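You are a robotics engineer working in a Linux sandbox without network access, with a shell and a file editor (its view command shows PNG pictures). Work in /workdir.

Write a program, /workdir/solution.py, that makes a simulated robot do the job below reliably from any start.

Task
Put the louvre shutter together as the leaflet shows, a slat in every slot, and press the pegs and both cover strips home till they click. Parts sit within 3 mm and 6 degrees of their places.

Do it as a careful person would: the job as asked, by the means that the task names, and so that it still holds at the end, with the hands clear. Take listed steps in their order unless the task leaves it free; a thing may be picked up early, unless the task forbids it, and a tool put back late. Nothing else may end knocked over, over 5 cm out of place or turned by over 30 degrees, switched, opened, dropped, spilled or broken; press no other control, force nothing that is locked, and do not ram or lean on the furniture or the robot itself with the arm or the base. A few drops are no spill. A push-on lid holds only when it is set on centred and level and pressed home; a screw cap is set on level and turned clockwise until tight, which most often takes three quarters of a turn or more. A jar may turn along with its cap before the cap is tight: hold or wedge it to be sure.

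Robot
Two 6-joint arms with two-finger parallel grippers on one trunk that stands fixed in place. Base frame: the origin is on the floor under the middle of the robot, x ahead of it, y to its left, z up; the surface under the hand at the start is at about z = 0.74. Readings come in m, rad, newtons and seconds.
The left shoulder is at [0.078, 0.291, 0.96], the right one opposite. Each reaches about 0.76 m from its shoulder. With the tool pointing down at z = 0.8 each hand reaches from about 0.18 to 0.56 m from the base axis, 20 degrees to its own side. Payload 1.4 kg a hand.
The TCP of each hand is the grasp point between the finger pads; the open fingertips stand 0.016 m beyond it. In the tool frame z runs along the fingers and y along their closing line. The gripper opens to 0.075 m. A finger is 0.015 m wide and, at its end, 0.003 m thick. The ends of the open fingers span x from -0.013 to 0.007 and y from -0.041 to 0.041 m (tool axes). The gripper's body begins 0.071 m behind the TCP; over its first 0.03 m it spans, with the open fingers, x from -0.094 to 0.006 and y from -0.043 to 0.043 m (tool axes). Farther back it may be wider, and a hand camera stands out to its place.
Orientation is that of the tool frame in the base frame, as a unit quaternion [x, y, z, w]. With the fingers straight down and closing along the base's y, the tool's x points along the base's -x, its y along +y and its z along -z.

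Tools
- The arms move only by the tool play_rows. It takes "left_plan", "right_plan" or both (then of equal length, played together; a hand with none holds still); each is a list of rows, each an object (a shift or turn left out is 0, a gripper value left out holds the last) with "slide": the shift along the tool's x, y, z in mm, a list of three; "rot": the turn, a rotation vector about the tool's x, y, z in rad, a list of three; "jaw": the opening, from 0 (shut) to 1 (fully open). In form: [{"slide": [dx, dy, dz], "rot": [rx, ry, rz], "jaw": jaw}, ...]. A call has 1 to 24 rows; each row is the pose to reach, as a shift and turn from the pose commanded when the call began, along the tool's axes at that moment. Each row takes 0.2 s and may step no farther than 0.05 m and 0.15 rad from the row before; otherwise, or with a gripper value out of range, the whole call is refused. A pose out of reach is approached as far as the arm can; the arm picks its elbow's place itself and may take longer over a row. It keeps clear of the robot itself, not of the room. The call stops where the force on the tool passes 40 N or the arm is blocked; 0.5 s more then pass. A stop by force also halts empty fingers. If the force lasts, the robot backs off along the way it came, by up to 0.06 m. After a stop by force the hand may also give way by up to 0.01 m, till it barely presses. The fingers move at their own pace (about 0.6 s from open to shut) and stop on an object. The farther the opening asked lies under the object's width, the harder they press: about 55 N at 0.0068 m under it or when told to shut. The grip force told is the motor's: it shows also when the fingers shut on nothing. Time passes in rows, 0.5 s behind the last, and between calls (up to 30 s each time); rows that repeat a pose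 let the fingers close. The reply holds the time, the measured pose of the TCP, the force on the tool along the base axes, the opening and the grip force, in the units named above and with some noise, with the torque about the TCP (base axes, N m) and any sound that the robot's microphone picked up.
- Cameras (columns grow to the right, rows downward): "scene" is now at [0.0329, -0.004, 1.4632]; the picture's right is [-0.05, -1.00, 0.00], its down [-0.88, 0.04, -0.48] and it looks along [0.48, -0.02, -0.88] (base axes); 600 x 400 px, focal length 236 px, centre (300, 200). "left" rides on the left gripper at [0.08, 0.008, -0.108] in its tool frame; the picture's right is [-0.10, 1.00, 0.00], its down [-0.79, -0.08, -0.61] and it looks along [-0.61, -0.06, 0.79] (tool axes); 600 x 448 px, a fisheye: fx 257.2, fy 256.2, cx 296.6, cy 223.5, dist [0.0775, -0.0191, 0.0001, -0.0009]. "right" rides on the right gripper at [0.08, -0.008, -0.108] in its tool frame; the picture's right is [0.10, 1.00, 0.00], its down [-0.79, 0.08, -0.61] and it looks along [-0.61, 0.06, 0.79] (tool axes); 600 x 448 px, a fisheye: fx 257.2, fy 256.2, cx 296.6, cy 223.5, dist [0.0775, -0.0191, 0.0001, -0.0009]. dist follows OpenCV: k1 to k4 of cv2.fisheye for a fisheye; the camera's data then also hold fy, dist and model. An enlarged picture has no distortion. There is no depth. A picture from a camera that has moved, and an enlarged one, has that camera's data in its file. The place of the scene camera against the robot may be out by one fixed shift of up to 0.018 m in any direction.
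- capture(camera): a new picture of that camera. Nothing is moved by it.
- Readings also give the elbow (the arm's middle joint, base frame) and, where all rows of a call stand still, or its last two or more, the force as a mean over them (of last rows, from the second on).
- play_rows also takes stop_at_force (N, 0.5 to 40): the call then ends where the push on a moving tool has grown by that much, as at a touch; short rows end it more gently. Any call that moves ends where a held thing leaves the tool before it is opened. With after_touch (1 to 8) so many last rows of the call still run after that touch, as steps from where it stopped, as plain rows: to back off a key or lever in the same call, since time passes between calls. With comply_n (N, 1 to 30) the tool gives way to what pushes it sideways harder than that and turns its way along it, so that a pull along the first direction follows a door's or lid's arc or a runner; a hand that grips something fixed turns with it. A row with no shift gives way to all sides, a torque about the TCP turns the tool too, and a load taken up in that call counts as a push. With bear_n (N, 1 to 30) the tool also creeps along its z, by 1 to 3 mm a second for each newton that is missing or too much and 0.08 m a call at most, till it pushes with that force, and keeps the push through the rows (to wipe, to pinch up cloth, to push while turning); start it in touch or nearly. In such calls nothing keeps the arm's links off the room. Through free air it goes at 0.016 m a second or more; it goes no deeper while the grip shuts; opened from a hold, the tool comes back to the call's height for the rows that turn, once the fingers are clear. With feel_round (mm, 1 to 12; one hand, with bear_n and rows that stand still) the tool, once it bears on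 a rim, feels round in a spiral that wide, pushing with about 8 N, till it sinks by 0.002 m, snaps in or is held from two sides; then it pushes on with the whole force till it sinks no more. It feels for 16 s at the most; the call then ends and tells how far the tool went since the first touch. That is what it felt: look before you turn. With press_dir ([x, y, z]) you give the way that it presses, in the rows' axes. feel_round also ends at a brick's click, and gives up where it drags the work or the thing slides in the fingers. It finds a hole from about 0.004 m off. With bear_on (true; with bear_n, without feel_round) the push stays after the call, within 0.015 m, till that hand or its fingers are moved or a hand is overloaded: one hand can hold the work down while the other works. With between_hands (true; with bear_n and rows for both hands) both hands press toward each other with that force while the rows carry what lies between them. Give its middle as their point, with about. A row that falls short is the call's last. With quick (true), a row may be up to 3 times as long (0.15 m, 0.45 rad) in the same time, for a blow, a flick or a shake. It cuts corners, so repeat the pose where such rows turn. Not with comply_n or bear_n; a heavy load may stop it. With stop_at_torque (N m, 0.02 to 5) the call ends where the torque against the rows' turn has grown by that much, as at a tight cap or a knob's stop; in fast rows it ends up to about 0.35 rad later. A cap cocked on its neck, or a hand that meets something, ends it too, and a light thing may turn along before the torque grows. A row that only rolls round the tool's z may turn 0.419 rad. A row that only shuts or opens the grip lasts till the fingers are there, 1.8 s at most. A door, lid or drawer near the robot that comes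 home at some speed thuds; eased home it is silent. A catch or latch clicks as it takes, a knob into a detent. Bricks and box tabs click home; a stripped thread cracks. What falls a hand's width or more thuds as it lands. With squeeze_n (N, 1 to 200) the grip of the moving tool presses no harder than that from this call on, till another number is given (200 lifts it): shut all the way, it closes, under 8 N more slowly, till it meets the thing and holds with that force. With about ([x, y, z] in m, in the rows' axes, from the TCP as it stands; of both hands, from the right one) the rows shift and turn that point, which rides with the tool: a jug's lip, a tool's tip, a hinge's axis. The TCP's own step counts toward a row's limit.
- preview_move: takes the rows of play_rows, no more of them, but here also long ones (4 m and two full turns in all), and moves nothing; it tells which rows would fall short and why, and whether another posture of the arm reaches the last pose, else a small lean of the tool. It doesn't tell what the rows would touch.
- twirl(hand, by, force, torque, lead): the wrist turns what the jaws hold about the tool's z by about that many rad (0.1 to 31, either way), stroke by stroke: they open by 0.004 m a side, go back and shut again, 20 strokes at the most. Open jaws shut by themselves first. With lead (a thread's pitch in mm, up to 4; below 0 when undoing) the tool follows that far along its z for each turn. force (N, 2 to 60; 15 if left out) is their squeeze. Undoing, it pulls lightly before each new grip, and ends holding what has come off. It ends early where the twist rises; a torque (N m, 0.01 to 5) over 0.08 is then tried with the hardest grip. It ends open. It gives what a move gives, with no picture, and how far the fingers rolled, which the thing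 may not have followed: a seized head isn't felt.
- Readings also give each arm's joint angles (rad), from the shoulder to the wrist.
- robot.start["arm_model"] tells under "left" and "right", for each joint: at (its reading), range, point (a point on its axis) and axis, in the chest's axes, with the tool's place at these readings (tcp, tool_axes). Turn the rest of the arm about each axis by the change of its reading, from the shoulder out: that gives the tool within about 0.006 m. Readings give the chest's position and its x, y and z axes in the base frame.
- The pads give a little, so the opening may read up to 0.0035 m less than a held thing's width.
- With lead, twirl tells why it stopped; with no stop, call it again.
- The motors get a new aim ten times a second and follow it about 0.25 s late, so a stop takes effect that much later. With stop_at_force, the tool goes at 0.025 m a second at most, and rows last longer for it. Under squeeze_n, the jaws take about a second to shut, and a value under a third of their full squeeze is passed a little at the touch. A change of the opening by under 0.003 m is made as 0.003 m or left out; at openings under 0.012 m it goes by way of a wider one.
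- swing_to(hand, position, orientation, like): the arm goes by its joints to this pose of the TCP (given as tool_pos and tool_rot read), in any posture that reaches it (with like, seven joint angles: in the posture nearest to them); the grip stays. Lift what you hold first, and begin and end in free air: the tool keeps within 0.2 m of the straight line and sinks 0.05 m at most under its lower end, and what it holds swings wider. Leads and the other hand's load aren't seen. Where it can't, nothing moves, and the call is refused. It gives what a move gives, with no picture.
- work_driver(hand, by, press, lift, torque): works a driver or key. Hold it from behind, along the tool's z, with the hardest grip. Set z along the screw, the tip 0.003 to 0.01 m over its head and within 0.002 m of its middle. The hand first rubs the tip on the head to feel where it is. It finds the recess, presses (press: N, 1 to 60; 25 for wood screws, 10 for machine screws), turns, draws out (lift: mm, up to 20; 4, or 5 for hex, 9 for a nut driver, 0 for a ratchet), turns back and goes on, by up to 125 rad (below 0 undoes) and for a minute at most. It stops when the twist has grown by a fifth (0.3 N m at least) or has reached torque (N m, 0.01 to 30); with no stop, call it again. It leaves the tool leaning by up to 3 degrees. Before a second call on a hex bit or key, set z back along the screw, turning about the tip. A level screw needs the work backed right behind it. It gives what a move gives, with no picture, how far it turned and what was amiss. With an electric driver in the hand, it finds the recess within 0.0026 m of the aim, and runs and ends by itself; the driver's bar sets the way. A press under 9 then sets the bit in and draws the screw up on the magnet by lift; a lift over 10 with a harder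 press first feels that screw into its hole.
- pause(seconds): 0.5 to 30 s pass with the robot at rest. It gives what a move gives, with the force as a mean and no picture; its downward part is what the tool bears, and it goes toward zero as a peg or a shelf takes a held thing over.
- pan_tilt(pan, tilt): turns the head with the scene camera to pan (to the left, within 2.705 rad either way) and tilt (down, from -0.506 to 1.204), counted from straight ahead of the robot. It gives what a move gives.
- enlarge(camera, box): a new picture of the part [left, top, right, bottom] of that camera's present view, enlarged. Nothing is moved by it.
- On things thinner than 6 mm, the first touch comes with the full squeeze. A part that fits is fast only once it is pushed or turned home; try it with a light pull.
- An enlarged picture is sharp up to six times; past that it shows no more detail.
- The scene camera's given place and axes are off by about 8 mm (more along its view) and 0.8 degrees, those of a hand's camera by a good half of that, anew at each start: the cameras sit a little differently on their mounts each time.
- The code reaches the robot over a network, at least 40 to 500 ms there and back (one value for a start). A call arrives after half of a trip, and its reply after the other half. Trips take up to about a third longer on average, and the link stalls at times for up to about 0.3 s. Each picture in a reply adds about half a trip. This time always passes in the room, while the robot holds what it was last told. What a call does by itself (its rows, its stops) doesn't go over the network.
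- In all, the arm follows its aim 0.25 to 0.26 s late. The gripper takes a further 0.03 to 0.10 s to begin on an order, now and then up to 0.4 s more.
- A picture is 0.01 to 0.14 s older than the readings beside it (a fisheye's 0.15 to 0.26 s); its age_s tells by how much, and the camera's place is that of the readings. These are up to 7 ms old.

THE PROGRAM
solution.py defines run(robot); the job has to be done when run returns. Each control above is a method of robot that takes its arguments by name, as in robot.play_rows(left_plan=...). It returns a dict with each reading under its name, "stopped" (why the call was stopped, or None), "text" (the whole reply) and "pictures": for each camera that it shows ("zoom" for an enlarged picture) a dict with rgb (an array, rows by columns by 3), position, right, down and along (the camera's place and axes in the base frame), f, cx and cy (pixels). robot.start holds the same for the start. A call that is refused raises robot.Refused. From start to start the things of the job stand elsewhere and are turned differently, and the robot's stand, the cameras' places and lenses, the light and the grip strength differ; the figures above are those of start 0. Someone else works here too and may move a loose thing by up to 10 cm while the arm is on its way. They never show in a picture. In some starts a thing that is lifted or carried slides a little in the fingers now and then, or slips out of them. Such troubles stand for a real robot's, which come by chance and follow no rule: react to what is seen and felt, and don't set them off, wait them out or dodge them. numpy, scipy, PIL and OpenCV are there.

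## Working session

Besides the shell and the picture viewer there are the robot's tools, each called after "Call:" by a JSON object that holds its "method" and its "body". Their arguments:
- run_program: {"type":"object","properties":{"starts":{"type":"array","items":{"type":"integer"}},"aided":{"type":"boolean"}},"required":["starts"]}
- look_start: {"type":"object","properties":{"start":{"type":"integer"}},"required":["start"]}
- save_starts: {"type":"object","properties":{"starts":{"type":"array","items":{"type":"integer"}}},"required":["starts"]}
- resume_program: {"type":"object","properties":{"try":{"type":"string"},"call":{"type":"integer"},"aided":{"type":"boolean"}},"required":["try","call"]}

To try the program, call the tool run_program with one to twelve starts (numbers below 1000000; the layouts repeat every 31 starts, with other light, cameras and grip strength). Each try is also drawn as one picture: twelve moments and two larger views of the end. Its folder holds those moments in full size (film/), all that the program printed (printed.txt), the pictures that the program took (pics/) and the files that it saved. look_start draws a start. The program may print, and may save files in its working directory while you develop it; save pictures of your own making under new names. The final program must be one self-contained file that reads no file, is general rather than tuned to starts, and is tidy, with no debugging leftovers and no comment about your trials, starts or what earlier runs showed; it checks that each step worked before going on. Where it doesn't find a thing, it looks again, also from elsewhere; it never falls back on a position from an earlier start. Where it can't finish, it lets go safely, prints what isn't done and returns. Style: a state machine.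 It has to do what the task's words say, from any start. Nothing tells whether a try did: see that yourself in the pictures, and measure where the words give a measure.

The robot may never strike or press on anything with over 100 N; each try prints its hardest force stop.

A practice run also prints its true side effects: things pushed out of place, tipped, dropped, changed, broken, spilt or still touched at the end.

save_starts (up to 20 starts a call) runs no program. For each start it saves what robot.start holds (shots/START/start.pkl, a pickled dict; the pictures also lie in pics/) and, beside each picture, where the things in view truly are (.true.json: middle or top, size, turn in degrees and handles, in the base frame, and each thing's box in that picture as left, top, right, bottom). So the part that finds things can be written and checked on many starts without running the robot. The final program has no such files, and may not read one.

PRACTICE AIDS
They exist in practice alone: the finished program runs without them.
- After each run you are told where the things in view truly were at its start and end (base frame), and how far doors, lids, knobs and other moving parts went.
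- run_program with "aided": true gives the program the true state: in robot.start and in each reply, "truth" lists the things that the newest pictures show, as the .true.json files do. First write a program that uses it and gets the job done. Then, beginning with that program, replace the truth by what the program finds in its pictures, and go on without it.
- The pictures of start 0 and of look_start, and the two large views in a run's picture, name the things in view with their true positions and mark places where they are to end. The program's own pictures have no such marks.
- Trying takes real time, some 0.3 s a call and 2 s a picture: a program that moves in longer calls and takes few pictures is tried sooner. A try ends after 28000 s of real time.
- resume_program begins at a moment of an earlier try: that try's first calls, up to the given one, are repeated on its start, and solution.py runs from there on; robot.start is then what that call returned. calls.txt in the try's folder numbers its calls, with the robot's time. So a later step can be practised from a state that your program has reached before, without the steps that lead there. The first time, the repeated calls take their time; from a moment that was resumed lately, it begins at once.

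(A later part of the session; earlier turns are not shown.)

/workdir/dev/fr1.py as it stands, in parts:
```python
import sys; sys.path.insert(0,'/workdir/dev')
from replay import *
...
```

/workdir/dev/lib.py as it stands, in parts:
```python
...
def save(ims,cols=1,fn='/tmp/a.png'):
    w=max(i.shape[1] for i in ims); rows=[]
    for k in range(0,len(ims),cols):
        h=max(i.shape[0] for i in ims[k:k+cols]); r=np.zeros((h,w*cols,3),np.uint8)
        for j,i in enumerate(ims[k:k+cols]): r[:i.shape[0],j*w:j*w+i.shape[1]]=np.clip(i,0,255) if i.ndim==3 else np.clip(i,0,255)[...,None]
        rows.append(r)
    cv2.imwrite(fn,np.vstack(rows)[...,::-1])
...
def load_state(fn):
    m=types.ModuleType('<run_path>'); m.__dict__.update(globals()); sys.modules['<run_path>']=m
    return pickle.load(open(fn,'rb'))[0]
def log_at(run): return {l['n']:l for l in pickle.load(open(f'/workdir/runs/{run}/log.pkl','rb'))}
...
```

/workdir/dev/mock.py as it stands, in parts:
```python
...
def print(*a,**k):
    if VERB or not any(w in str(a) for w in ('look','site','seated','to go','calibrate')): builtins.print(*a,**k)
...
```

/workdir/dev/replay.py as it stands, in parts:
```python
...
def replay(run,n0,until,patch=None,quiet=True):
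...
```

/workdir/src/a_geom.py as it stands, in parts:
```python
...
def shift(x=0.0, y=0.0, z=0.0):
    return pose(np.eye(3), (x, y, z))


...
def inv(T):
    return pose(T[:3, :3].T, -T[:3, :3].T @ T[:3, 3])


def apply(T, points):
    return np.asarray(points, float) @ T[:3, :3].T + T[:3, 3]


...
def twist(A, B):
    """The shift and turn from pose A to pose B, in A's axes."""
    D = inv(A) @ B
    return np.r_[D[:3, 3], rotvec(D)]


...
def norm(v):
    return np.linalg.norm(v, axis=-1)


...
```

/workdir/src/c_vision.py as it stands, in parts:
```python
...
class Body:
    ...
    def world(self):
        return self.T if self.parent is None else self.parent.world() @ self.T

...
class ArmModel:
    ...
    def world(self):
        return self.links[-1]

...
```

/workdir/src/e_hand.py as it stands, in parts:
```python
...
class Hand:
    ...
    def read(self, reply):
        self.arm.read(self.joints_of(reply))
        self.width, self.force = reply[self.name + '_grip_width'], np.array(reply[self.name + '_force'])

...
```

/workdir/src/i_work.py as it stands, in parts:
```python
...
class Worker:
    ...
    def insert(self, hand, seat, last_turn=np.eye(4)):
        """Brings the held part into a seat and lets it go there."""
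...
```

```bash
cd /workdir; cat > dev/sl1.py <<'EOF'
import sys; sys.path.insert(0,'/workdir/dev')
from replay import *
import numpy as np,glob,re
run=sys.argv[1]
np.set_printoptions(formatter={'float':lambda v:f'{v:5.1f}'},linewidth=220)
def patch(G,j):
    W=G['Worker']; old=W.look; A,B=j.kit.stiles; inv,apply,shift=G['inv'],G['apply'],G['shift']
    def show(tag,hand):
        seat=j.seat; part=hand.held
        if seat.name!='slat' or not part: return
        o=[]
        for st,U in ((A,A.world()@seat.local),(B,B.world()@shift(y=0.156)@seat.local)):
            e=apply(inv(U)@part.world(),[(s*0.067,0,-0.016) for s in(-1,1)]); e=e[np.argmax(e[:,0]*(1 if st is A else -1))]
            near=np.linalg.norm(apply(U,e)-hand.camera.world()[:3,3])<0.17
            o.append(f"{'near' if near else 'far '} over-back {(abs(e[0])-0.068)*1e3:5.1f} up {e[1]*1e3:5.1f} togo {(e[2]+0.016)*1e3:5.1f}")
        print(G['NCALL'][0],tag,hand.name[0],j.kit.seats.index(seat),' | '.join(o),hand.force)
    def look(self,hand,parts,around=None):
        r=old(self,hand,parts,around)
        if A in parts: show('look ',hand)
        return r
    W.look=look
    def say(h,*tag):
        if tag[0] in('drive','ready'): show(tag[0],h)
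    G['say']=say
txt=open(f'/workdir/runs/{run}/out.txt').read()
n0=int(re.search(r'=== (\d+) .* seat 8 ',txt)[1])
try: replay(run,n0,n0+int(sys.argv[2]),patch)
except KeyError: pass
EOF
export OMP_NUM_THREADS=1; python3 dev/sl1.py 029_start8 330 > /tmp/o8.txt & python3 dev/sl1.py 029_start3 300 > /tmp/o3.txt; wait; cut -c1-140 /tmp/o8.txt | sed -n '1,28p;42,66p;80,140p'
```

```text
426 look  l 8 near over-back  -0.9 up  11.2 togo  67.5 | far  over-back  -1.9 up  12.5 togo  68.6 [-1.4  1.   0. ]
428 look  l 8 near over-back  -3.3 up   2.8 togo  43.2 | far  over-back   0.4 up   2.8 togo  44.6 [ 0.   0.  -0.4]
429 ready l 8 near over-back  -1.7 up   0.5 togo  42.2 | far  over-back  -1.2 up   0.2 togo  42.2 [-0.5  1.4 -0.2]
430 drive l 8 near over-back  -1.8 up   0.9 togo  36.9 | far  over-back  -1.1 up   0.6 togo  36.4 [-0.2  1.  -0.1]
431 drive l 8 near over-back  -1.1 up   3.1 togo  33.9 | far  over-back  -1.8 up   1.7 togo  33.1 [0.  1.6 2.1]
432 drive l 8 near over-back  -1.1 up   3.2 togo  33.8 | far  over-back  -1.8 up   1.8 togo  33.1 [-0.2  1.9  3.1]
433 look  l 8 near over-back  -1.5 up   2.9 togo  34.1 | far  over-back  -1.4 up   1.3 togo  33.8 [-0.2  1.9  3.1]
436 look  l 8 near over-back   2.1 up   0.3 togo  36.7 | far  over-back  -4.9 up  -0.1 togo  36.0 [ 0.9 -1.4 -1.4]
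439 ready l 8 near over-back   0.9 up  -1.1 togo  41.9 | far  over-back  -3.8 up  -1.8 togo  41.0 [ 0.7 -0.2  0.1]
440 drive l 8 near over-back  -4.9 up   4.5 togo  37.1 | far  over-back   2.0 up   5.4 togo  38.7 [-0.4  0.6  0.8]
441 drive l 8 near over-back  -5.5 up   4.2 togo  32.5 | far  over-back   2.6 up   5.4 togo  34.2 [-1.6  1.9  1.6]
442 drive l 8 near over-back  -5.5 up   4.2 togo  32.6 | far  over-back   2.6 up   5.5 togo  34.2 [-1.7  2.2  1.7]
443 look  l 8 near over-back  -7.7 up   3.0 togo  32.9 | far  over-back   4.8 up   4.1 togo  35.7 [-1.7  2.2  1.7]
446 look  l 8 near over-back  -2.6 up   3.0 togo  40.7 | far  over-back  -0.2 up   4.1 togo  42.8 [ 1.  -1.1 -0.7]
449 ready l 8 near over-back  -2.7 up   1.1 togo  42.5 | far  over-back  -0.1 up   0.9 togo  42.8 [-1.2 -0.3 -1.1]
450 drive l 8 near over-back  -3.4 up   0.9 togo  36.7 | far  over-back   0.5 up   0.9 togo  37.1 [0.1 0.9 0.7]
451 drive l 8 near over-back  -2.5 up   0.4 togo  29.7 | far  over-back  -0.4 up   1.3 togo  30.9 [-1.   0.3  0.1]
452 drive l 8 near over-back  -2.6 up   1.4 togo  23.5 | far  over-back  -0.3 up   1.9 togo  24.2 [-1.2  1.3 -0.1]
453 drive l 8 near over-back  -2.9 up   1.2 togo  15.6 | far  over-back  -0.1 up   1.8 togo  16.3 [-0.6  0.7  0. ]
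454 drive l 8 near over-back  -2.8 up   1.7 togo   8.2 | far  over-back  -0.2 up   2.2 togo   9.1 [0.3 1.3 0.4]
455 drive l 8 near over-back  -2.2 up   2.0 togo   1.9 | far  over-back  -0.9 up   2.9 togo   2.6 [-0.7  0.8  1.7]
456 drive l 8 near over-back  -2.3 up   2.1 togo   1.3 | far  over-back  -0.7 up   3.0 togo   1.8 [0.  2.3 1.5]
482 look  l 9 near over-back  -2.7 up  13.8 togo  69.9 | far  over-back   0.2 up  13.3 togo  67.3 [-0.8  0.2 -0.5]
484 look  l 9 near over-back  -4.7 up   0.1 togo  45.7 | far  over-back   2.0 up   0.1 togo  43.9 [ 0.4 -0.2 -0.3]
487 ready l 9 near over-back  -0.1 up  -1.6 togo  40.4 | far  over-back  -2.6 up  -2.3 togo  40.5 [ 0.3 -0.1 -1.1]
488 drive l 9 near over-back  -1.6 up   3.6 togo  35.0 | far  over-back  -1.1 up   3.8 togo  35.5 [0.4 1.4 1.8]
489 drive l 9 near over-back  -1.6 up   4.9 togo  33.2 | far  over-back  -1.1 up   5.0 togo  33.5 [-0.5  2.5  2.4]
490 drive l 9 near over-back  -1.6 up   4.9 togo  33.2 | far  over-back  -1.1 up   5.0 togo  33.5 [0.1 1.1 2.4]
536 ready l 10 near over-back  -1.3 up  -1.0 togo  41.4 | far  over-back  -1.3 up  -1.5 togo  41.5 [ 0.6 -0.1  0.1]
537 drive l 10 near over-back  -0.9 up   1.9 togo  35.1 | far  over-back  -1.7 up   2.1 togo  35.4 [-0.1 -0.3  0.8]
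538 drive l 10 near over-back  -1.8 up   4.9 togo  31.8 | far  over-back  -0.8 up   5.2 togo  32.1 [-1.4  1.7  2.4]
539 drive l 10 near over-back  -1.7 up   4.8 togo  31.5 | far  over-back  -0.9 up   5.2 togo  31.9 [-1.8  2.8  3.1]
540 look  l 10 near over-back  -2.5 up   3.6 togo  33.3 | far  over-back  -0.1 up   4.4 togo  33.3 [-1.8  2.8  3.1]
543 look  l 10 near over-back   3.4 up   0.0 togo  38.4 | far  over-back  -6.0 up  -0.1 togo  36.2 [ 0.4 -0.8 -1.4]
546 ready l 10 near over-back  -0.7 up  -0.5 togo  41.7 | far  over-back  -1.9 up  -1.2 togo  41.5 [-0.1 -0.7  0.4]
547 drive l 10 near over-back  -1.6 up   0.6 togo  37.1 | far  over-back  -1.0 up   0.7 togo  37.6 [-1.3  0.4 -0.3]
548 drive l 10 near over-back  -2.8 up   2.6 togo  31.6 | far  over-back   0.2 up   3.8 togo  33.0 [-0.7  0.8  0.6]
549 drive l 10 near over-back  -2.8 up   2.6 togo  31.6 | far  over-back   0.2 up   3.8 togo  32.9 [-0.5  0.8  0.5]
550 look  l 10 near over-back  -5.1 up   1.9 togo  33.0 | far  over-back   2.6 up   2.9 togo  34.5 [-0.5  0.8  0.5]
553 look  l 10 near over-back   1.4 up  -0.1 togo  40.0 | far  over-back  -3.9 up  -0.1 togo  39.9 [-0.1 -0.1 -0.4]
555 ready l 10 near over-back  -1.5 up   0.3 togo  41.8 | far  over-back  -1.1 up   0.2 togo  42.0 [-0.2  0.1  1.3]
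556 drive l 10 near over-back  -2.0 up   0.8 togo  37.2 | far  over-back  -0.6 up   0.4 togo  37.3 [-0.7  1.3 -0.2]
557 drive l 10 near over-back  -3.0 up   2.9 togo  32.0 | far  over-back   0.4 up   3.6 togo  33.2 [0.7 0.6 2. ]
558 drive l 10 near over-back  -3.1 up   2.9 togo  31.7 | far  over-back   0.5 up   3.7 togo  33.0 [0.4 2.4 1.4]
559 look  l 10 near over-back  -5.1 up   2.2 togo  33.1 | far  over-back   2.5 up   2.7 togo  34.6 [0.4 2.4 1.4]
562 look  l 10 near over-back   0.8 up   0.2 togo  39.8 | far  over-back  -3.4 up   0.3 togo  39.4 [ 0.4 -0.4 -0.4]
563 ready l 10 near over-back  -1.6 up   0.0 togo  41.6 | far  over-back  -0.9 up  -0.2 togo  41.8 [ 0.9 -0.2 -0.2]
564 drive l 10 near over-back  -2.0 up   0.3 togo  36.7 | far  over-back  -0.5 up   0.7 togo  37.1 [-0.4  0.6  0.8]
565 drive l 10 near over-back  -2.8 up   2.1 togo  31.9 | far  over-back   0.2 up   3.7 togo  32.9 [-0.8  1.3  1.2]
566 drive l 10 near over-back  -2.8 up   2.1 togo  31.8 | far  over-back   0.2 up   3.8 togo  32.8 [-0.5  1.7  1.5]
567 look  l 10 near over-back  -4.8 up   1.3 togo  32.9 | far  over-back   2.2 up   2.9 togo  34.4 [-0.5  1.7  1.5]
570 look  l 10 near over-back   1.7 up  -0.7 togo  40.6 | far  over-back  -4.2 up  -0.9 togo  39.6 [-1.2  0.7  0.6]
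573 ready l 10 near over-back  -2.6 up   1.3 togo  43.1 | far  over-back   0.1 up   0.8 togo  43.4 [ 0.4 -0.2  0.1]
617 look  l 10 near over-back   4.8 up  14.6 togo  73.9 | far  over-back  -7.2 up  15.7 togo  70.8 [-0.6  0.7  0. ]
619 look  l 10 near over-back  -3.1 up   2.7 togo  41.6 | far  over-back   0.6 up   3.1 togo  42.6 [-1.  0.  0.]
622 ready l 10 near over-back  -1.3 up  -0.5 togo  41.8 | far  over-back  -1.2 up  -1.1 togo  42.0 [-0.3  0.5  0.1]
623 drive l 10 near over-back  -2.5 up   1.0 togo  36.4 | far  over-back   0.0 up   1.5 togo  36.5 [-0.8  0.2  0.2]
624 drive l 10 near over-back  -2.1 up   2.1 togo  33.6 | far  over-back  -0.5 up   3.4 togo  34.0 [-1.4  3.   2.3]
625 drive l 10 near over-back  -2.6 up   2.7 togo  32.9 | far  over-back   0.1 up   4.3 togo  33.5 [-1.4  2.1  1.8]
626 look  l 10 near over-back  -3.1 up   0.6 togo  34.3 | far  over-back   0.5 up   2.6 togo  35.7 [-1.4  2.1  1.8]
629 look  l 10 near over-back  -0.6 up   2.1 togo  38.2 | far  over-back  -2.0 up   3.2 togo  38.6 [ 0.3  0.7 -0.6]
632 ready l 10 near over-back  -0.7 up  -1.3 togo  41.2 | far  over-back  -1.8 up  -2.0 togo  41.2 [ 0.1 -1.5 -0.4]
633 drive l 10 near over-back  -1.8 up   2.0 togo  37.3 | far  over-back  -0.8 up   2.4 togo  37.3 [ 0.2  0.3 -0.3]
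634 drive l 10 near over-back  -3.1 up   3.2 togo  33.5 | far  over-back   0.5 up   4.0 togo  34.2 [-1.2  2.4  2.4]
635 drive l 10 near over-back  -3.1 up   3.2 togo  33.5 | far  over-back   0.5 up   4.0 togo  34.2 [0.  2.2 1.9]
636 look  l 10 near over-back  -5.4 up   2.6 togo  34.1 | far  over-back   2.9 up   3.3 togo  35.4 [0.  2.2 1.9]
639 look  l 10 near over-back   0.5 up   2.1 togo  41.0 | far  over-back  -3.0 up   2.8 togo  40.3 [ 0.3 -0.1 -0.3]
642 ready l 10 near over-back  -3.6 up   2.0 togo  42.8 | far  over-back   1.1 up   2.0 togo  43.3 [-0.1 -0.1  0. ]
643 drive l 10 near over-back  -2.0 up   1.0 togo  37.0 | far  over-back  -0.6 up   1.0 togo  37.3 [-1.   0.4 -0.3]
644 drive l 10 near over-back  -3.0 up   2.8 togo  32.8 | far  over-back   0.5 up   3.7 togo  33.8 [-2.2  2.8  3.8]
645 drive l 10 near over-back  -3.3 up   2.9 togo  32.9 | far  over-back   0.7 up   3.9 togo  34.0 [-0.5  2.1  3.6]
646 look  l 10 near over-back  -5.4 up   2.2 togo  33.8 | far  over-back   2.9 up   3.3 togo  35.3 [-0.5  2.1  3.6]
649 look  l 10 near over-back  -0.0 up  -0.2 togo  38.5 | far  over-back  -2.5 up   0.3 togo  38.8 [ 0.2 -1.1 -0.5]
651 ready l 10 near over-back  -2.1 up   0.3 togo  41.5 | far  over-back  -0.4 up  -0.0 togo  41.9 [-2.2  1.  -0.8]
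652 drive l 10 near over-back  -0.8 up   1.1 togo  37.6 | far  over-back  -1.8 up   1.0 togo  37.7 [-0.7  0.   0.3]
653 drive l 10 near over-back  -2.0 up   2.6 togo  33.6 | far  over-back  -0.6 up   3.6 togo  34.3 [-1.1  1.2  2.1]
654 drive l 10 near over-back  -2.0 up   2.6 togo  33.5 | far  over-back  -0.6 up   3.6 togo  34.2 [-0.3  2.1  2.2]
655 look  l 10 near over-back  -3.8 up   1.8 togo  34.5 | far  over-back   1.2 up   2.9 togo  35.6 [-0.3  2.1  2.2]
658 look  l 10 near over-back   3.2 up  -1.0 togo  41.3 | far  over-back  -5.8 up  -1.2 togo  40.1 [-0.7  0.4  0.2]
661 ready l 10 near over-back  -1.8 up   0.3 togo  42.1 | far  over-back  -0.7 up   0.0 togo  42.4 [-1.3  1.4 -0.9]
662 drive l 10 near over-back  -0.8 up   1.5 togo  37.4 | far  over-back  -1.7 up   1.3 togo  37.3 [-0.4  0.1  1. ]
663 drive l 10 near over-back  -2.4 up   3.7 togo  33.2 | far  over-back  -0.2 up   4.1 togo  34.0 [-0.8  3.1  3.2]
664 drive l 10 near over-back  -2.4 up   3.7 togo  33.2 | far  over-back  -0.2 up   4.1 togo  33.9 [-0.1  3.   4. ]
665 look  l 10 near over-back  -4.8 up   3.0 togo  34.1 | far  over-back   2.2 up   3.3 togo  35.3 [-0.1  3.   4. ]
675 ready l 10 near over-back -60.9 up -285.0 togo 270.3 | far  over-back -59.2 up -184.7 togo 185.0 [-0.5  0.5  0.5]
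676 drive l 10 near over-back -61.2 up -287.7 togo 267.0 | far  over-back -59.8 up -187.5 togo 181.7 [-0.2  0.   1.7]
677 drive l 10 near over-back -61.7 up -292.5 togo 258.6 | far  over-back -60.2 up -191.3 togo 174.4 [-0.4  0.6  1.8]
678 drive l 10 near over-back -61.3 up -293.0 togo 259.3 | far  over-back -59.5 up -192.0 togo 174.8 [-0.5 -0.8  0.8]
679 drive l 10 near over-back -61.4 up -292.6 togo 258.5 | far  over-back -59.8 up -191.7 togo 173.8 [0.2 0.2 4.3]
696 look  l 11 near over-back   1.4 up  11.6 togo  68.6 | far  over-back  -3.7 up  12.8 togo  68.8 [-0.9  0.8 -0.3]
698 look  l 11 near over-back  -2.0 up   2.0 togo  40.5 | far  over-back  -0.5 up   1.9 togo  41.6 [-0.3  0.7 -0.9]
700 ready l 11 near over-back  -1.0 up  -0.0 togo  41.7 | far  over-back  -1.5 up  -0.1 togo  41.6 [-1.4  0.5  0.2]
701 drive l 11 near over-back  -1.7 up  -0.0 togo  35.2 | far  over-back  -0.9 up   0.2 togo  35.3 [-0.6 -0.2  0.7]
702 drive l 11 near over-back  -1.6 up  -0.1 togo  31.4 | far  over-back  -1.0 up  -0.4 togo  31.7 [0.4 1.  0. ]
703 drive l 11 near over-back  -0.1 up  -0.1 togo  28.7 | far  over-back  -2.5 up  -0.5 togo  29.1 [-0.5  0.3 -0.3]
704 drive l 11 near over-back  -1.5 up   0.2 togo  22.0 | far  over-back  -1.1 up  -0.6 togo  22.3 [-0.7  0.7  1. ]
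705 drive l 11 near over-back  -0.5 up   0.2 togo  13.1 | far  over-back  -2.2 up  -0.6 togo  13.3 [-2.1  2.3  1. ]
706 drive l 11 near over-back   0.2 up   0.6 togo   3.8 | far  over-back  -3.0 up   0.2 togo   3.8 [-0.5  1.1  0.7]
707 drive l 11 near over-back  -0.1 up   1.1 togo   0.4 | far  over-back  -2.7 up   0.3 togo   0.3 [-1.3  1.4  2. ]
708 drive l 11 near over-back   0.0 up   1.3 togo   0.3 | far  over-back  -2.8 up   0.3 togo   0.1 [0.  2.2 2.1]
722 look  l 12 near over-back  -0.9 up  11.5 togo  65.8 | far  over-back  -1.4 up  12.6 togo  68.5 [-0.8  0.5  0.2]
724 look  l 12 near over-back  -3.8 up   0.1 togo  41.1 | far  over-back   1.4 up  -0.9 togo  41.4 [ 0.7 -0.3  0.4]
727 ready l 12 near over-back  -1.0 up   0.1 togo  41.2 | far  over-back  -1.5 up   0.1 togo  41.5 [ 0.5  0.2 -0.4]
728 drive l 12 near over-back   0.4 up   1.3 togo  35.4 | far  over-back  -2.9 up   1.5 togo  35.4 [ 0.3  0.3 -0.1]
729 drive l 12 near over-back  -0.4 up   0.4 togo  28.6 | far  over-back  -2.1 up   0.4 togo  29.0 [-1.   1.1  0.1]
730 drive l 12 near over-back  -0.3 up   0.4 togo  22.7 | far  over-back  -2.3 up   0.3 togo  22.7 [-1.1  0.4 -0.3]
731 drive l 12 near over-back   0.8 up   0.5 togo  14.1 | far  over-back  -3.4 up   0.5 togo  14.2 [-0.3 -0.2  1.2]
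732 drive l 12 near over-back   0.8 up   1.0 togo   4.9 | far  over-back  -3.5 up   0.8 togo   4.7 [-1.1  0.2  0.7]
733 drive l 12 near over-back   1.1 up   1.2 togo   0.2 | far  over-back  -3.9 up   1.3 togo  -0.2 [-1.1  1.5  1.5]
```

```bash
cd /workdir; for s in 0 3 6 7 8 19; do tail -1 runs/029_start$s/out.txt; grep -n "left the tool" -B7 -A4 runs/029_start$s/out.txt | cut -c1-170; done; python3 - <<'EOF'
import pickle,numpy as np
np.set_printoptions(precision=3,suppress=True,linewidth=200)
for s in (0,6):
    C=pickle.load(open(f'/workdir/runs/029_start{s}/calls.pkl','rb'))
    for i,c in enumerate(C):
        if c['r']['stopped'] and 'left the tool' in c['r']['stopped']:
            h='left' if 'left_plan' in c['a'] else 'right'
            for d in C[i-3:i+2]:
                print(s,d['n'],d['r']['time'],len(d['a'].get(h+'_plan',[])),d['r'][h+'_tool_pos'],d['r'][h+'_grip_width'],d['r'][h+'_grip_force'],d['r']['stopped'],[l for l in d['r']['text'].splitlines() if 'heard' in l])
            print(c['r']['text'][:300])
EOF
```

```text
wall calls/pics [2038.  450.] cpu 151
210-333 r look stile:0.89/363/0.9 stile:0.93/200/0.4 rail:0.97/26/0.1 rail:0.90/99/0.0 peg:0.96/28/0.4
211-   to go 2.1
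212-=== 333 t=557.9 wall=1629 seat 7 right peg True 0.8 roll 0 held [ 0.5  0.  28.5] pitch -0.0
213-335 r look peg holder:0.19/120/0.5 peg:0.88/50/4.8
214-337 r look peg:0.89/50/0.9
215-340 r at grasp [ 0.2 -0.5 -1.4  0.9 -2.2  1.2] F [0.2 0.1 0.2] w 20.0
216-341 r gripped [ 0.5 -0.4 -1.   3.2  0.9  2.3] F [-0.8  0.2  1.6] w 6.6
217:[342] STOP stopped in row 5 (right hand): the held thing left the tool; the commanded pose is now the measured one
218-Setback: the right hand was stopped on its way
219-=== 346 t=575.4 wall=1650 seat 7 right peg True 0.8 roll 0 held [ 0.5  0.  28.5] pitch -0.0
220-348 r look peg holder:0.80/122/0.7 peg:0.97/50/1.0
221-350 r look peg:0.95/50/0.6
--
339-   to go -0.1
340-=== 532 t=841.5 wall=2039 seat 12 left slat True 1.1 roll 0.0 held [ 0.5  0.  21. ] pitch -0.0
341-534 l look slat:0.82/98/2.3 slat:0.76/157/0.6 slat:0.78/158/0.3
342-536 l look slat:0.71/161/0.1
343-537 l at grasp [-0.8  1.4 -1.2 -8.1 -1.1 -1.3] F [-0.8 -0.2  0.8] w 20.0
344-538 l gripped [ 0.3  0.1 -1.  -0.4 -2.7 -1.1] F [ 0.3 -0.7  0.6] w 4.8
345-539 l lifted F [-0.4 -0.7 -1.2] w 4.8
346:[540] STOP stopped in row 5 (left hand): the held thing left the tool; the commanded pose is now the measured one
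347-Setback: the left hand was stopped on its way
348-=== 544 t=857.4 wall=2061 seat 12 left slat True 1.1 roll 0.0 held [ 0.5  0.  21. ] pitch -0.0
349-546 l look slat:0.55/81/8.1 slat:0.79/145/1.4 slat:0.74/161/0.2
350-Setback: the slat is not where it was
wall calls/pics [2300.  468.] cpu 123
wall calls/pics [1863.  408.] cpu 123
458-709 l look strip:0.97/153/0.4
459-712 l at grasp [ 1.   0.7 -1.6  0.8  0.7  3.2] F [-0.3  0.3 -0.5] w 38.0
460-713 l gripped [-0.5  1.  -1.1 -1.8 -6.2 -2.9] F [-0.3 -0.1  0.1] w 24.8
461-714 l lifted F [ 0.6 -0.6 -1.2] w 24.8
462-715 l look strip:0.97/116/0.3
463-route [-0.007 -0.002 -0.001 -0.002 -0.068]
464-[716] SOUND None ['heard: thud']
465:[716] STOP stopped in row 14 (left hand): the held thing left the tool; the commanded pose is now the measured one
466-Setback: the left hand was stopped on its way
467-=== 720 t=1124.0 wall=2397 seat 17 left strip True 2.0 roll 0 held [-3.   0.  14.8] pitch -0.34
468-722 l look strip:0.10/155/1.0 strip:0.88/120/1.8
469-Setback: the strip is not where it was
wall calls/pics [2068.  472.] cpu 134
wall calls/pics [2081.  458.] cpu 118
wall calls/pics [548. 191.] cpu 87
0 339 566.0 2 [0.3437, -0.3544, 0.808] 0.02 0.0 None []
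0 340 567.7 5 [0.3451, -0.3542, 0.7936] 0.02 0.1 None []
0 341 569.1 3 [0.345, -0.3544, 0.7932] 0.0066 54.9 None []
0 342 570.7 5 [0.3451, -0.3545, 0.8181] 0.0 42.4 stopped in row 5 (right hand): the held thing left the tool; the commanded pose is now the measured one []
0 343 575.4 20 [0.1299, -0.4107, 0.9998] 0.0 42.0 None []
time: 570.7
left_tool_pos: [0.191, 0.3022, 1.0]
left_tool_rot: [0.0, 0.997, 0.003, 0.078]
left_force: [-0.1, -0.8, 0.5]
left_ft_torque: [-0.01, -0.03, 0.02]
left_grip_width: 0.0
left_grip_force: 42.3
left_joint angles: [-0.007, -0.513, 0.0, 2.107, 1.391, 1.574, -0.007]
left_elbow: [-0.0498, 0.299, 1
0 537 849.4 5 [0.4099, 0.2124, 0.7938] 0.02 0.0 None []
0 538 850.9 3 [0.4087, 0.2136, 0.7934] 0.0048 54.5 None []
0 539 852.5 5 [0.4096, 0.2137, 0.818] 0.0048 55.2 None []
0 540 854.3 19 [0.3831, 0.1787, 0.8616] 0.0 42.9 stopped in row 5 (left hand): the held thing left the tool; the commanded pose is now the measured one []
0 541 857.4 12 [0.1911, 0.3005, 1.0002] 0.0 42.4 None []
time: 854.3
left_tool_pos: [0.3831, 0.1787, 0.8616]
left_tool_rot: [0.612, 0.786, -0.037, 0.082]
left_force: [0.3, -0.4, 0.8]
left_ft_torque: [0.03, 0.02, 0.0]
left_grip_width: 0.0
left_grip_force: 42.9
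left_joint angles: [0.405, 0.339, 0.0, 1.894, 0.77, 1.459, -0.909]
left_elbow: [0.1591, 0.2581, 1
6 712 1113.2 5 [0.4022, 0.4149, 0.7754] 0.038 0.1 None []
6 713 1114.6 3 [0.4038, 0.4151, 0.7755] 0.0248 52.9 None []
6 714 1116.3 5 [0.4028, 0.4157, 0.8014] 0.0248 52.9 None []
6 716 1120.9 24 [0.397, 0.1073, 0.9173] 0.0 40.5 stopped in row 14 (left hand): the held thing left the tool; the commanded pose is now the measured one ['heard: thud']
6 717 1124.0 12 [0.1919, 0.3006, 1.0027] 0.0 41.1 None []
time: 1120.9
left_tool_pos: [0.397, 0.1073, 0.9173]
left_tool_rot: [0.443, 0.877, -0.076, 0.171]
left_force: [0.2, 0.1, 0.1]
left_ft_torque: [0.03, 0.02, -0.01]
left_grip_width: 0.0
left_grip_force: 40.5
left_joint angles: [0.504, 0.295, 0.0, 1.735, 0.759, 1.433, -0.407]
left_elbow: [0.1449, 0.253, 
```

```bash
cd /workdir; cat > /tmp/v5.py <<'EOF'
exec(open('/workdir/dev/lib.py').read())
np.set_printoptions(formatter={'float':lambda v:f'{v:5.1f}'},linewidth=220)
for s in (0,3,6,7,8):
    print('start',s)
    fs=sorted(glob.glob(f'runs/029_start{s}/state_*.pkl'),key=lambda f:int(f.split('_')[-1][:-4]))
    row=[]
    for f in fs:
        j=load_state(f); k=j.kit; n=sum(x.done for x in k.seats)
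        if n>=4:
            d=twist(k.stiles[0].world()@k.seats[3].local,k.stiles[1].world())*1e3
            row.append(f'{n}:{d[0]:.1f},{d[1]:.1f},{d[5]:.0f}')
    print(' '.join(row))
EOF
python3 /tmp/v5.py; grep -n "seat 3 " -A32 runs/029_start8/out.txt | cut -c1-150 | tail -50
```

```text
start 0
4:-1.3,-0.4,-0 5:-1.4,-0.3,-2 6:-1.4,-0.2,-1 7:-1.3,-0.2,-1 7:-1.3,-0.2,-1 8:-1.2,-0.2,-0 9:-1.3,-0.2,-0 10:-1.4,-0.2,-0 11:-1.4,-0.2,-0 12:-1.4,-0.2,-0 12:-1.4,-0.2,-0 13:-1.4,-0.2,-0 13:-1.4,-0.2,-0 14:-1.4,-0.2,-0 15:-1.5,-0.2,-0 16:-1.5,-0.3,-0 17:-1.5,-0.3,-1
start 3
4:0.1,-0.5,1 5:0.0,-0.4,1 6:0.1,-0.4,-3 7:0.6,-0.3,-2 8:0.9,-0.3,-3 9:0.8,-0.3,-2 10:0.7,-0.3,-3 11:0.6,-0.3,-3 12:0.5,-0.4,-3 13:0.4,-0.4,-3 14:0.4,-0.4,-3 15:0.3,-0.4,-3 16:0.2,-0.4,-3 16:0.2,-0.4,-3 17:0.2,-0.4,-3 17:0.1,-0.4,-3
start 6
4:0.0,-0.6,-7 5:0.5,-0.7,-4 6:0.4,-0.7,-3 7:0.4,-0.7,-2 8:0.5,-0.6,-2 9:0.4,-0.5,-2 10:0.2,-0.4,-4 11:0.2,-0.4,-4 12:0.1,-0.4,-4 13:0.1,-0.4,-4 14:0.1,-0.4,-4 15:0.0,-0.4,-4 16:-0.0,-0.4,-4 17:0.0,-0.5,-3 17:0.0,-0.5,-3 18:0.0,-0.5,-3 18:0.0,-0.5,-3 19:0.0,-0.5,-3
start 7
4:-1.6,-0.9,3 5:-1.8,-0.9,2 6:-2.1,-0.7,1 6:-2.1,-0.6,0 7:-2.2,-0.6,0 7:-2.4,-0.4,3 8:-2.5,-0.4,3 9:-2.6,-0.5,3 10:-2.6,-0.6,3 11:-2.6,-0.6,3 12:-2.6,-0.7,3 13:-2.5,-0.7,3 14:-2.5,-0.8,4
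start 8
4:-1.6,-0.9,3 5:-1.9,-0.9,2 6:-2.0,-1.0,5 7:-2.0,-0.9,4 8:-2.0,-0.7,4 9:-2.3,-0.6,3 10:-2.4,-0.6,2 10:-2.3,-0.5,2 11:-2.2,-0.6,2 12:-2.1,-0.6,2 13:-2.0,-0.6,2
71:=== 119 t=248.0 wall=763 seat 3 right stile True 2.1 roll 0.0 held [-30.   0.   8.] pitch -0.25
72-122 r look stile:0.97/295/1.2
73-124 r look stile:0.96/286/1.2
74-126 r at grasp [ 0.8 -0.2  0.  -0.4  3.5  3.3] F [-1.7 -0.2  0.3] w 48.2
75-127 r gripped [ 0.3 -0.1 -0.  -2.1  2.6  3.4] F [-0.8 -0.4  0.4] w 35.6
76-128 r lifted F [ 0.4 -0.4 -1.8] w 35.6
77-130 r look stile:0.89/141/0.4 stile:0.92/317/2.2 rail:0.93/46/0.5 rail:0.77/37/0.5
78-brace 1.5 [ 4.2  6.8 33.6]
79-132 l look stile:0.91/303/1.4 rail:0.63/117/0.2 rail:0.99/26/0.0
80-135 l braced [ 6.2 -3.   2.6  7.2 17.3  4.3] F [-0.2 -0.1 20.2] w 0.0
81-138 r look stile:0.92/183/0.0 stile:0.86/224/1.0 rail:0.88/46/0.6 rail:0.73/17/0.3
82-139 l look stile:0.13/251/1.2 stile:0.70/270/7.4 rail:0.60/70/1.0 rail:0.00/0/0.0
83-142 r ready [-0.8 -1.9 -0.5  6.4  0.2 -1.4] F [ 1.6 -0.1  0.4] w 35.6
84-143 r drive 0.8 26.3 [ 0.4  0.1 -0.4 10.  -2.5 -3.1] F [ 1.8 -0.5  1. ] w 35.6
85-144 r drive 1.3 25.7 [  0.4   0.8  -0.8  20.7  -5.  -11.1] F [3.9 1.  1.9] w 35.6
86-145 r drive 2.5 24.6 [  0.8   0.9  -0.5  20.3  -3.2 -12.1] F [ 2.7 -1.2  1.2] w 35.6
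87-146 r drive 3.3 24.3 [  0.6   1.9  -0.6  14.2  -3.3 -20.8] F [4.7 0.3 1.3] w 35.6
88-147 r drive 4.5 24.1 [  0.7   2.7  -0.4   8.2  -2.6 -27.2] F [4.1 0.3 1.7] w 35.6
89-148 r drive 5.0 24.2 [  0.4   3.5  -0.2   3.6  -4.8 -33.6] F [ 5.4 -1.   1.3] w 35.6
90-149 r look stile:0.90/171/0.0 stile:0.83/202/4.6 rail:0.85/46/0.9 rail:0.38/23/0.2
91-150 l look stile:0.74/257/0.6 stile:0.90/281/2.0 rail:0.64/62/0.1 rail:0.00/0/0.0
92-153 r look stile:0.91/183/0.0 stile:0.87/242/3.9 rail:0.89/39/0.6 rail:0.57/24/0.5
93-154 l look stile:0.81/254/2.4 stile:0.94/281/0.8 rail:0.61/62/0.1 rail:0.00/0/0.0
94-157 r ready [ 0.   1.5  0.  -8.  -0.2  0.2] F [-0.1  0.1 -0.3] w 35.6
95-158 r drive 0.8 25.2 [ -0.4   0.8   0.5  18.8  -1.7 -10.7] F [-1.8 -0.8  2.3] w 35.6
96-159 r drive 1.6 24.4 [ -0.1   0.8  -0.1  22.5  -3.8 -11.6] F [3.3 0.1 2.1] w 35.6
97-160 r drive 2.8 17.2 [ 0.9  0.6  0.4 -3.5 -1.9  4.7] F [ 1.4 -0.1  2. ] w 35.6
98-161 r look stile:0.89/173/0.0 stile:0.85/231/2.9 rail:0.64/39/1.3 rail:0.31/24/0.2
99-162 l look stile:0.82/258/1.3 stile:0.90/282/0.6 rail:0.60/51/0.1 rail:0.00/0/0.0
100-163 r drive 0.8 15.9 [ 0.2  0.8 -0.2 17.5 -7.4 -0.2] F [2.2 0.9 2.5] w 35.6
101-164 r drive 1.7 10.4 [ 0.7  1.2  0.   6.6 -6.3  5.3] F [ 1.3 -0.6  2.1] w 35.6
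102-165 r drive 2.2 4.9 [ 0.7  1.5 -0.2  8.3 -5.9  6.9] F [3.  2.1 1.8] w 35.6
103-166 r drive 2.6 1.9 [ 1.   0.2 -0.3 12.1 -6.  -2.4] F [ 2.3 -1.5  1.3] w 35.6
```

```bash
cd /workdir; cat > /tmp/v6.py <<'EOF'
exec(open('/workdir/dev/lib.py').read())
ims=[]
L=log_at('029_start0'); print([(n,L[n]['cam'],L[n]['box']) for n in L if 540<n<552])
ims+=[L[543]['pic']['rgb'],L[546]['pic']['rgb']]
L=log_at('029_start6'); print([(n,L[n]['cam'],L[n]['box']) for n in L if 716<n<728])
ims+=[L[719]['pic']['rgb'],L[722]['pic']['rgb']]
print([i.shape for i in ims])
save(ims,2)
EOF
python3 /tmp/v6.py
```

```text
[(542, 'scene', None), (543, 'scene', array([ 88.0322, 127.7801, 345.0214, 299.1063])), (544, 'scene', array([274.1411, 121.5652, 516.8425, 283.3662])), (546, 'left', None), (548, 'scene', None), (549, 'scene', array([ 87.99  , 127.7588, 344.9738, 299.0813])), (550, 'scene', array([274.1129, 121.5573, 516.7967, 283.3465]))]
[(718, 'scene', None), (719, 'scene', array([ 26.6794, 108.0318, 356.2533, 327.7477])), (720, 'scene', array([264.7704, 100.6678, 575.6176, 307.8993])), (722, 'left', None), (724, 'scene', None), (725, 'scene', array([ 26.8568, 108.0063, 356.3986, 327.7008])), (726, 'scene', array([264.8272, 100.604 , 575.6909, 307.8465]))]
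[(400, 600, 3), (448, 600, 3), (400, 600, 3), (448, 600, 3)]
```

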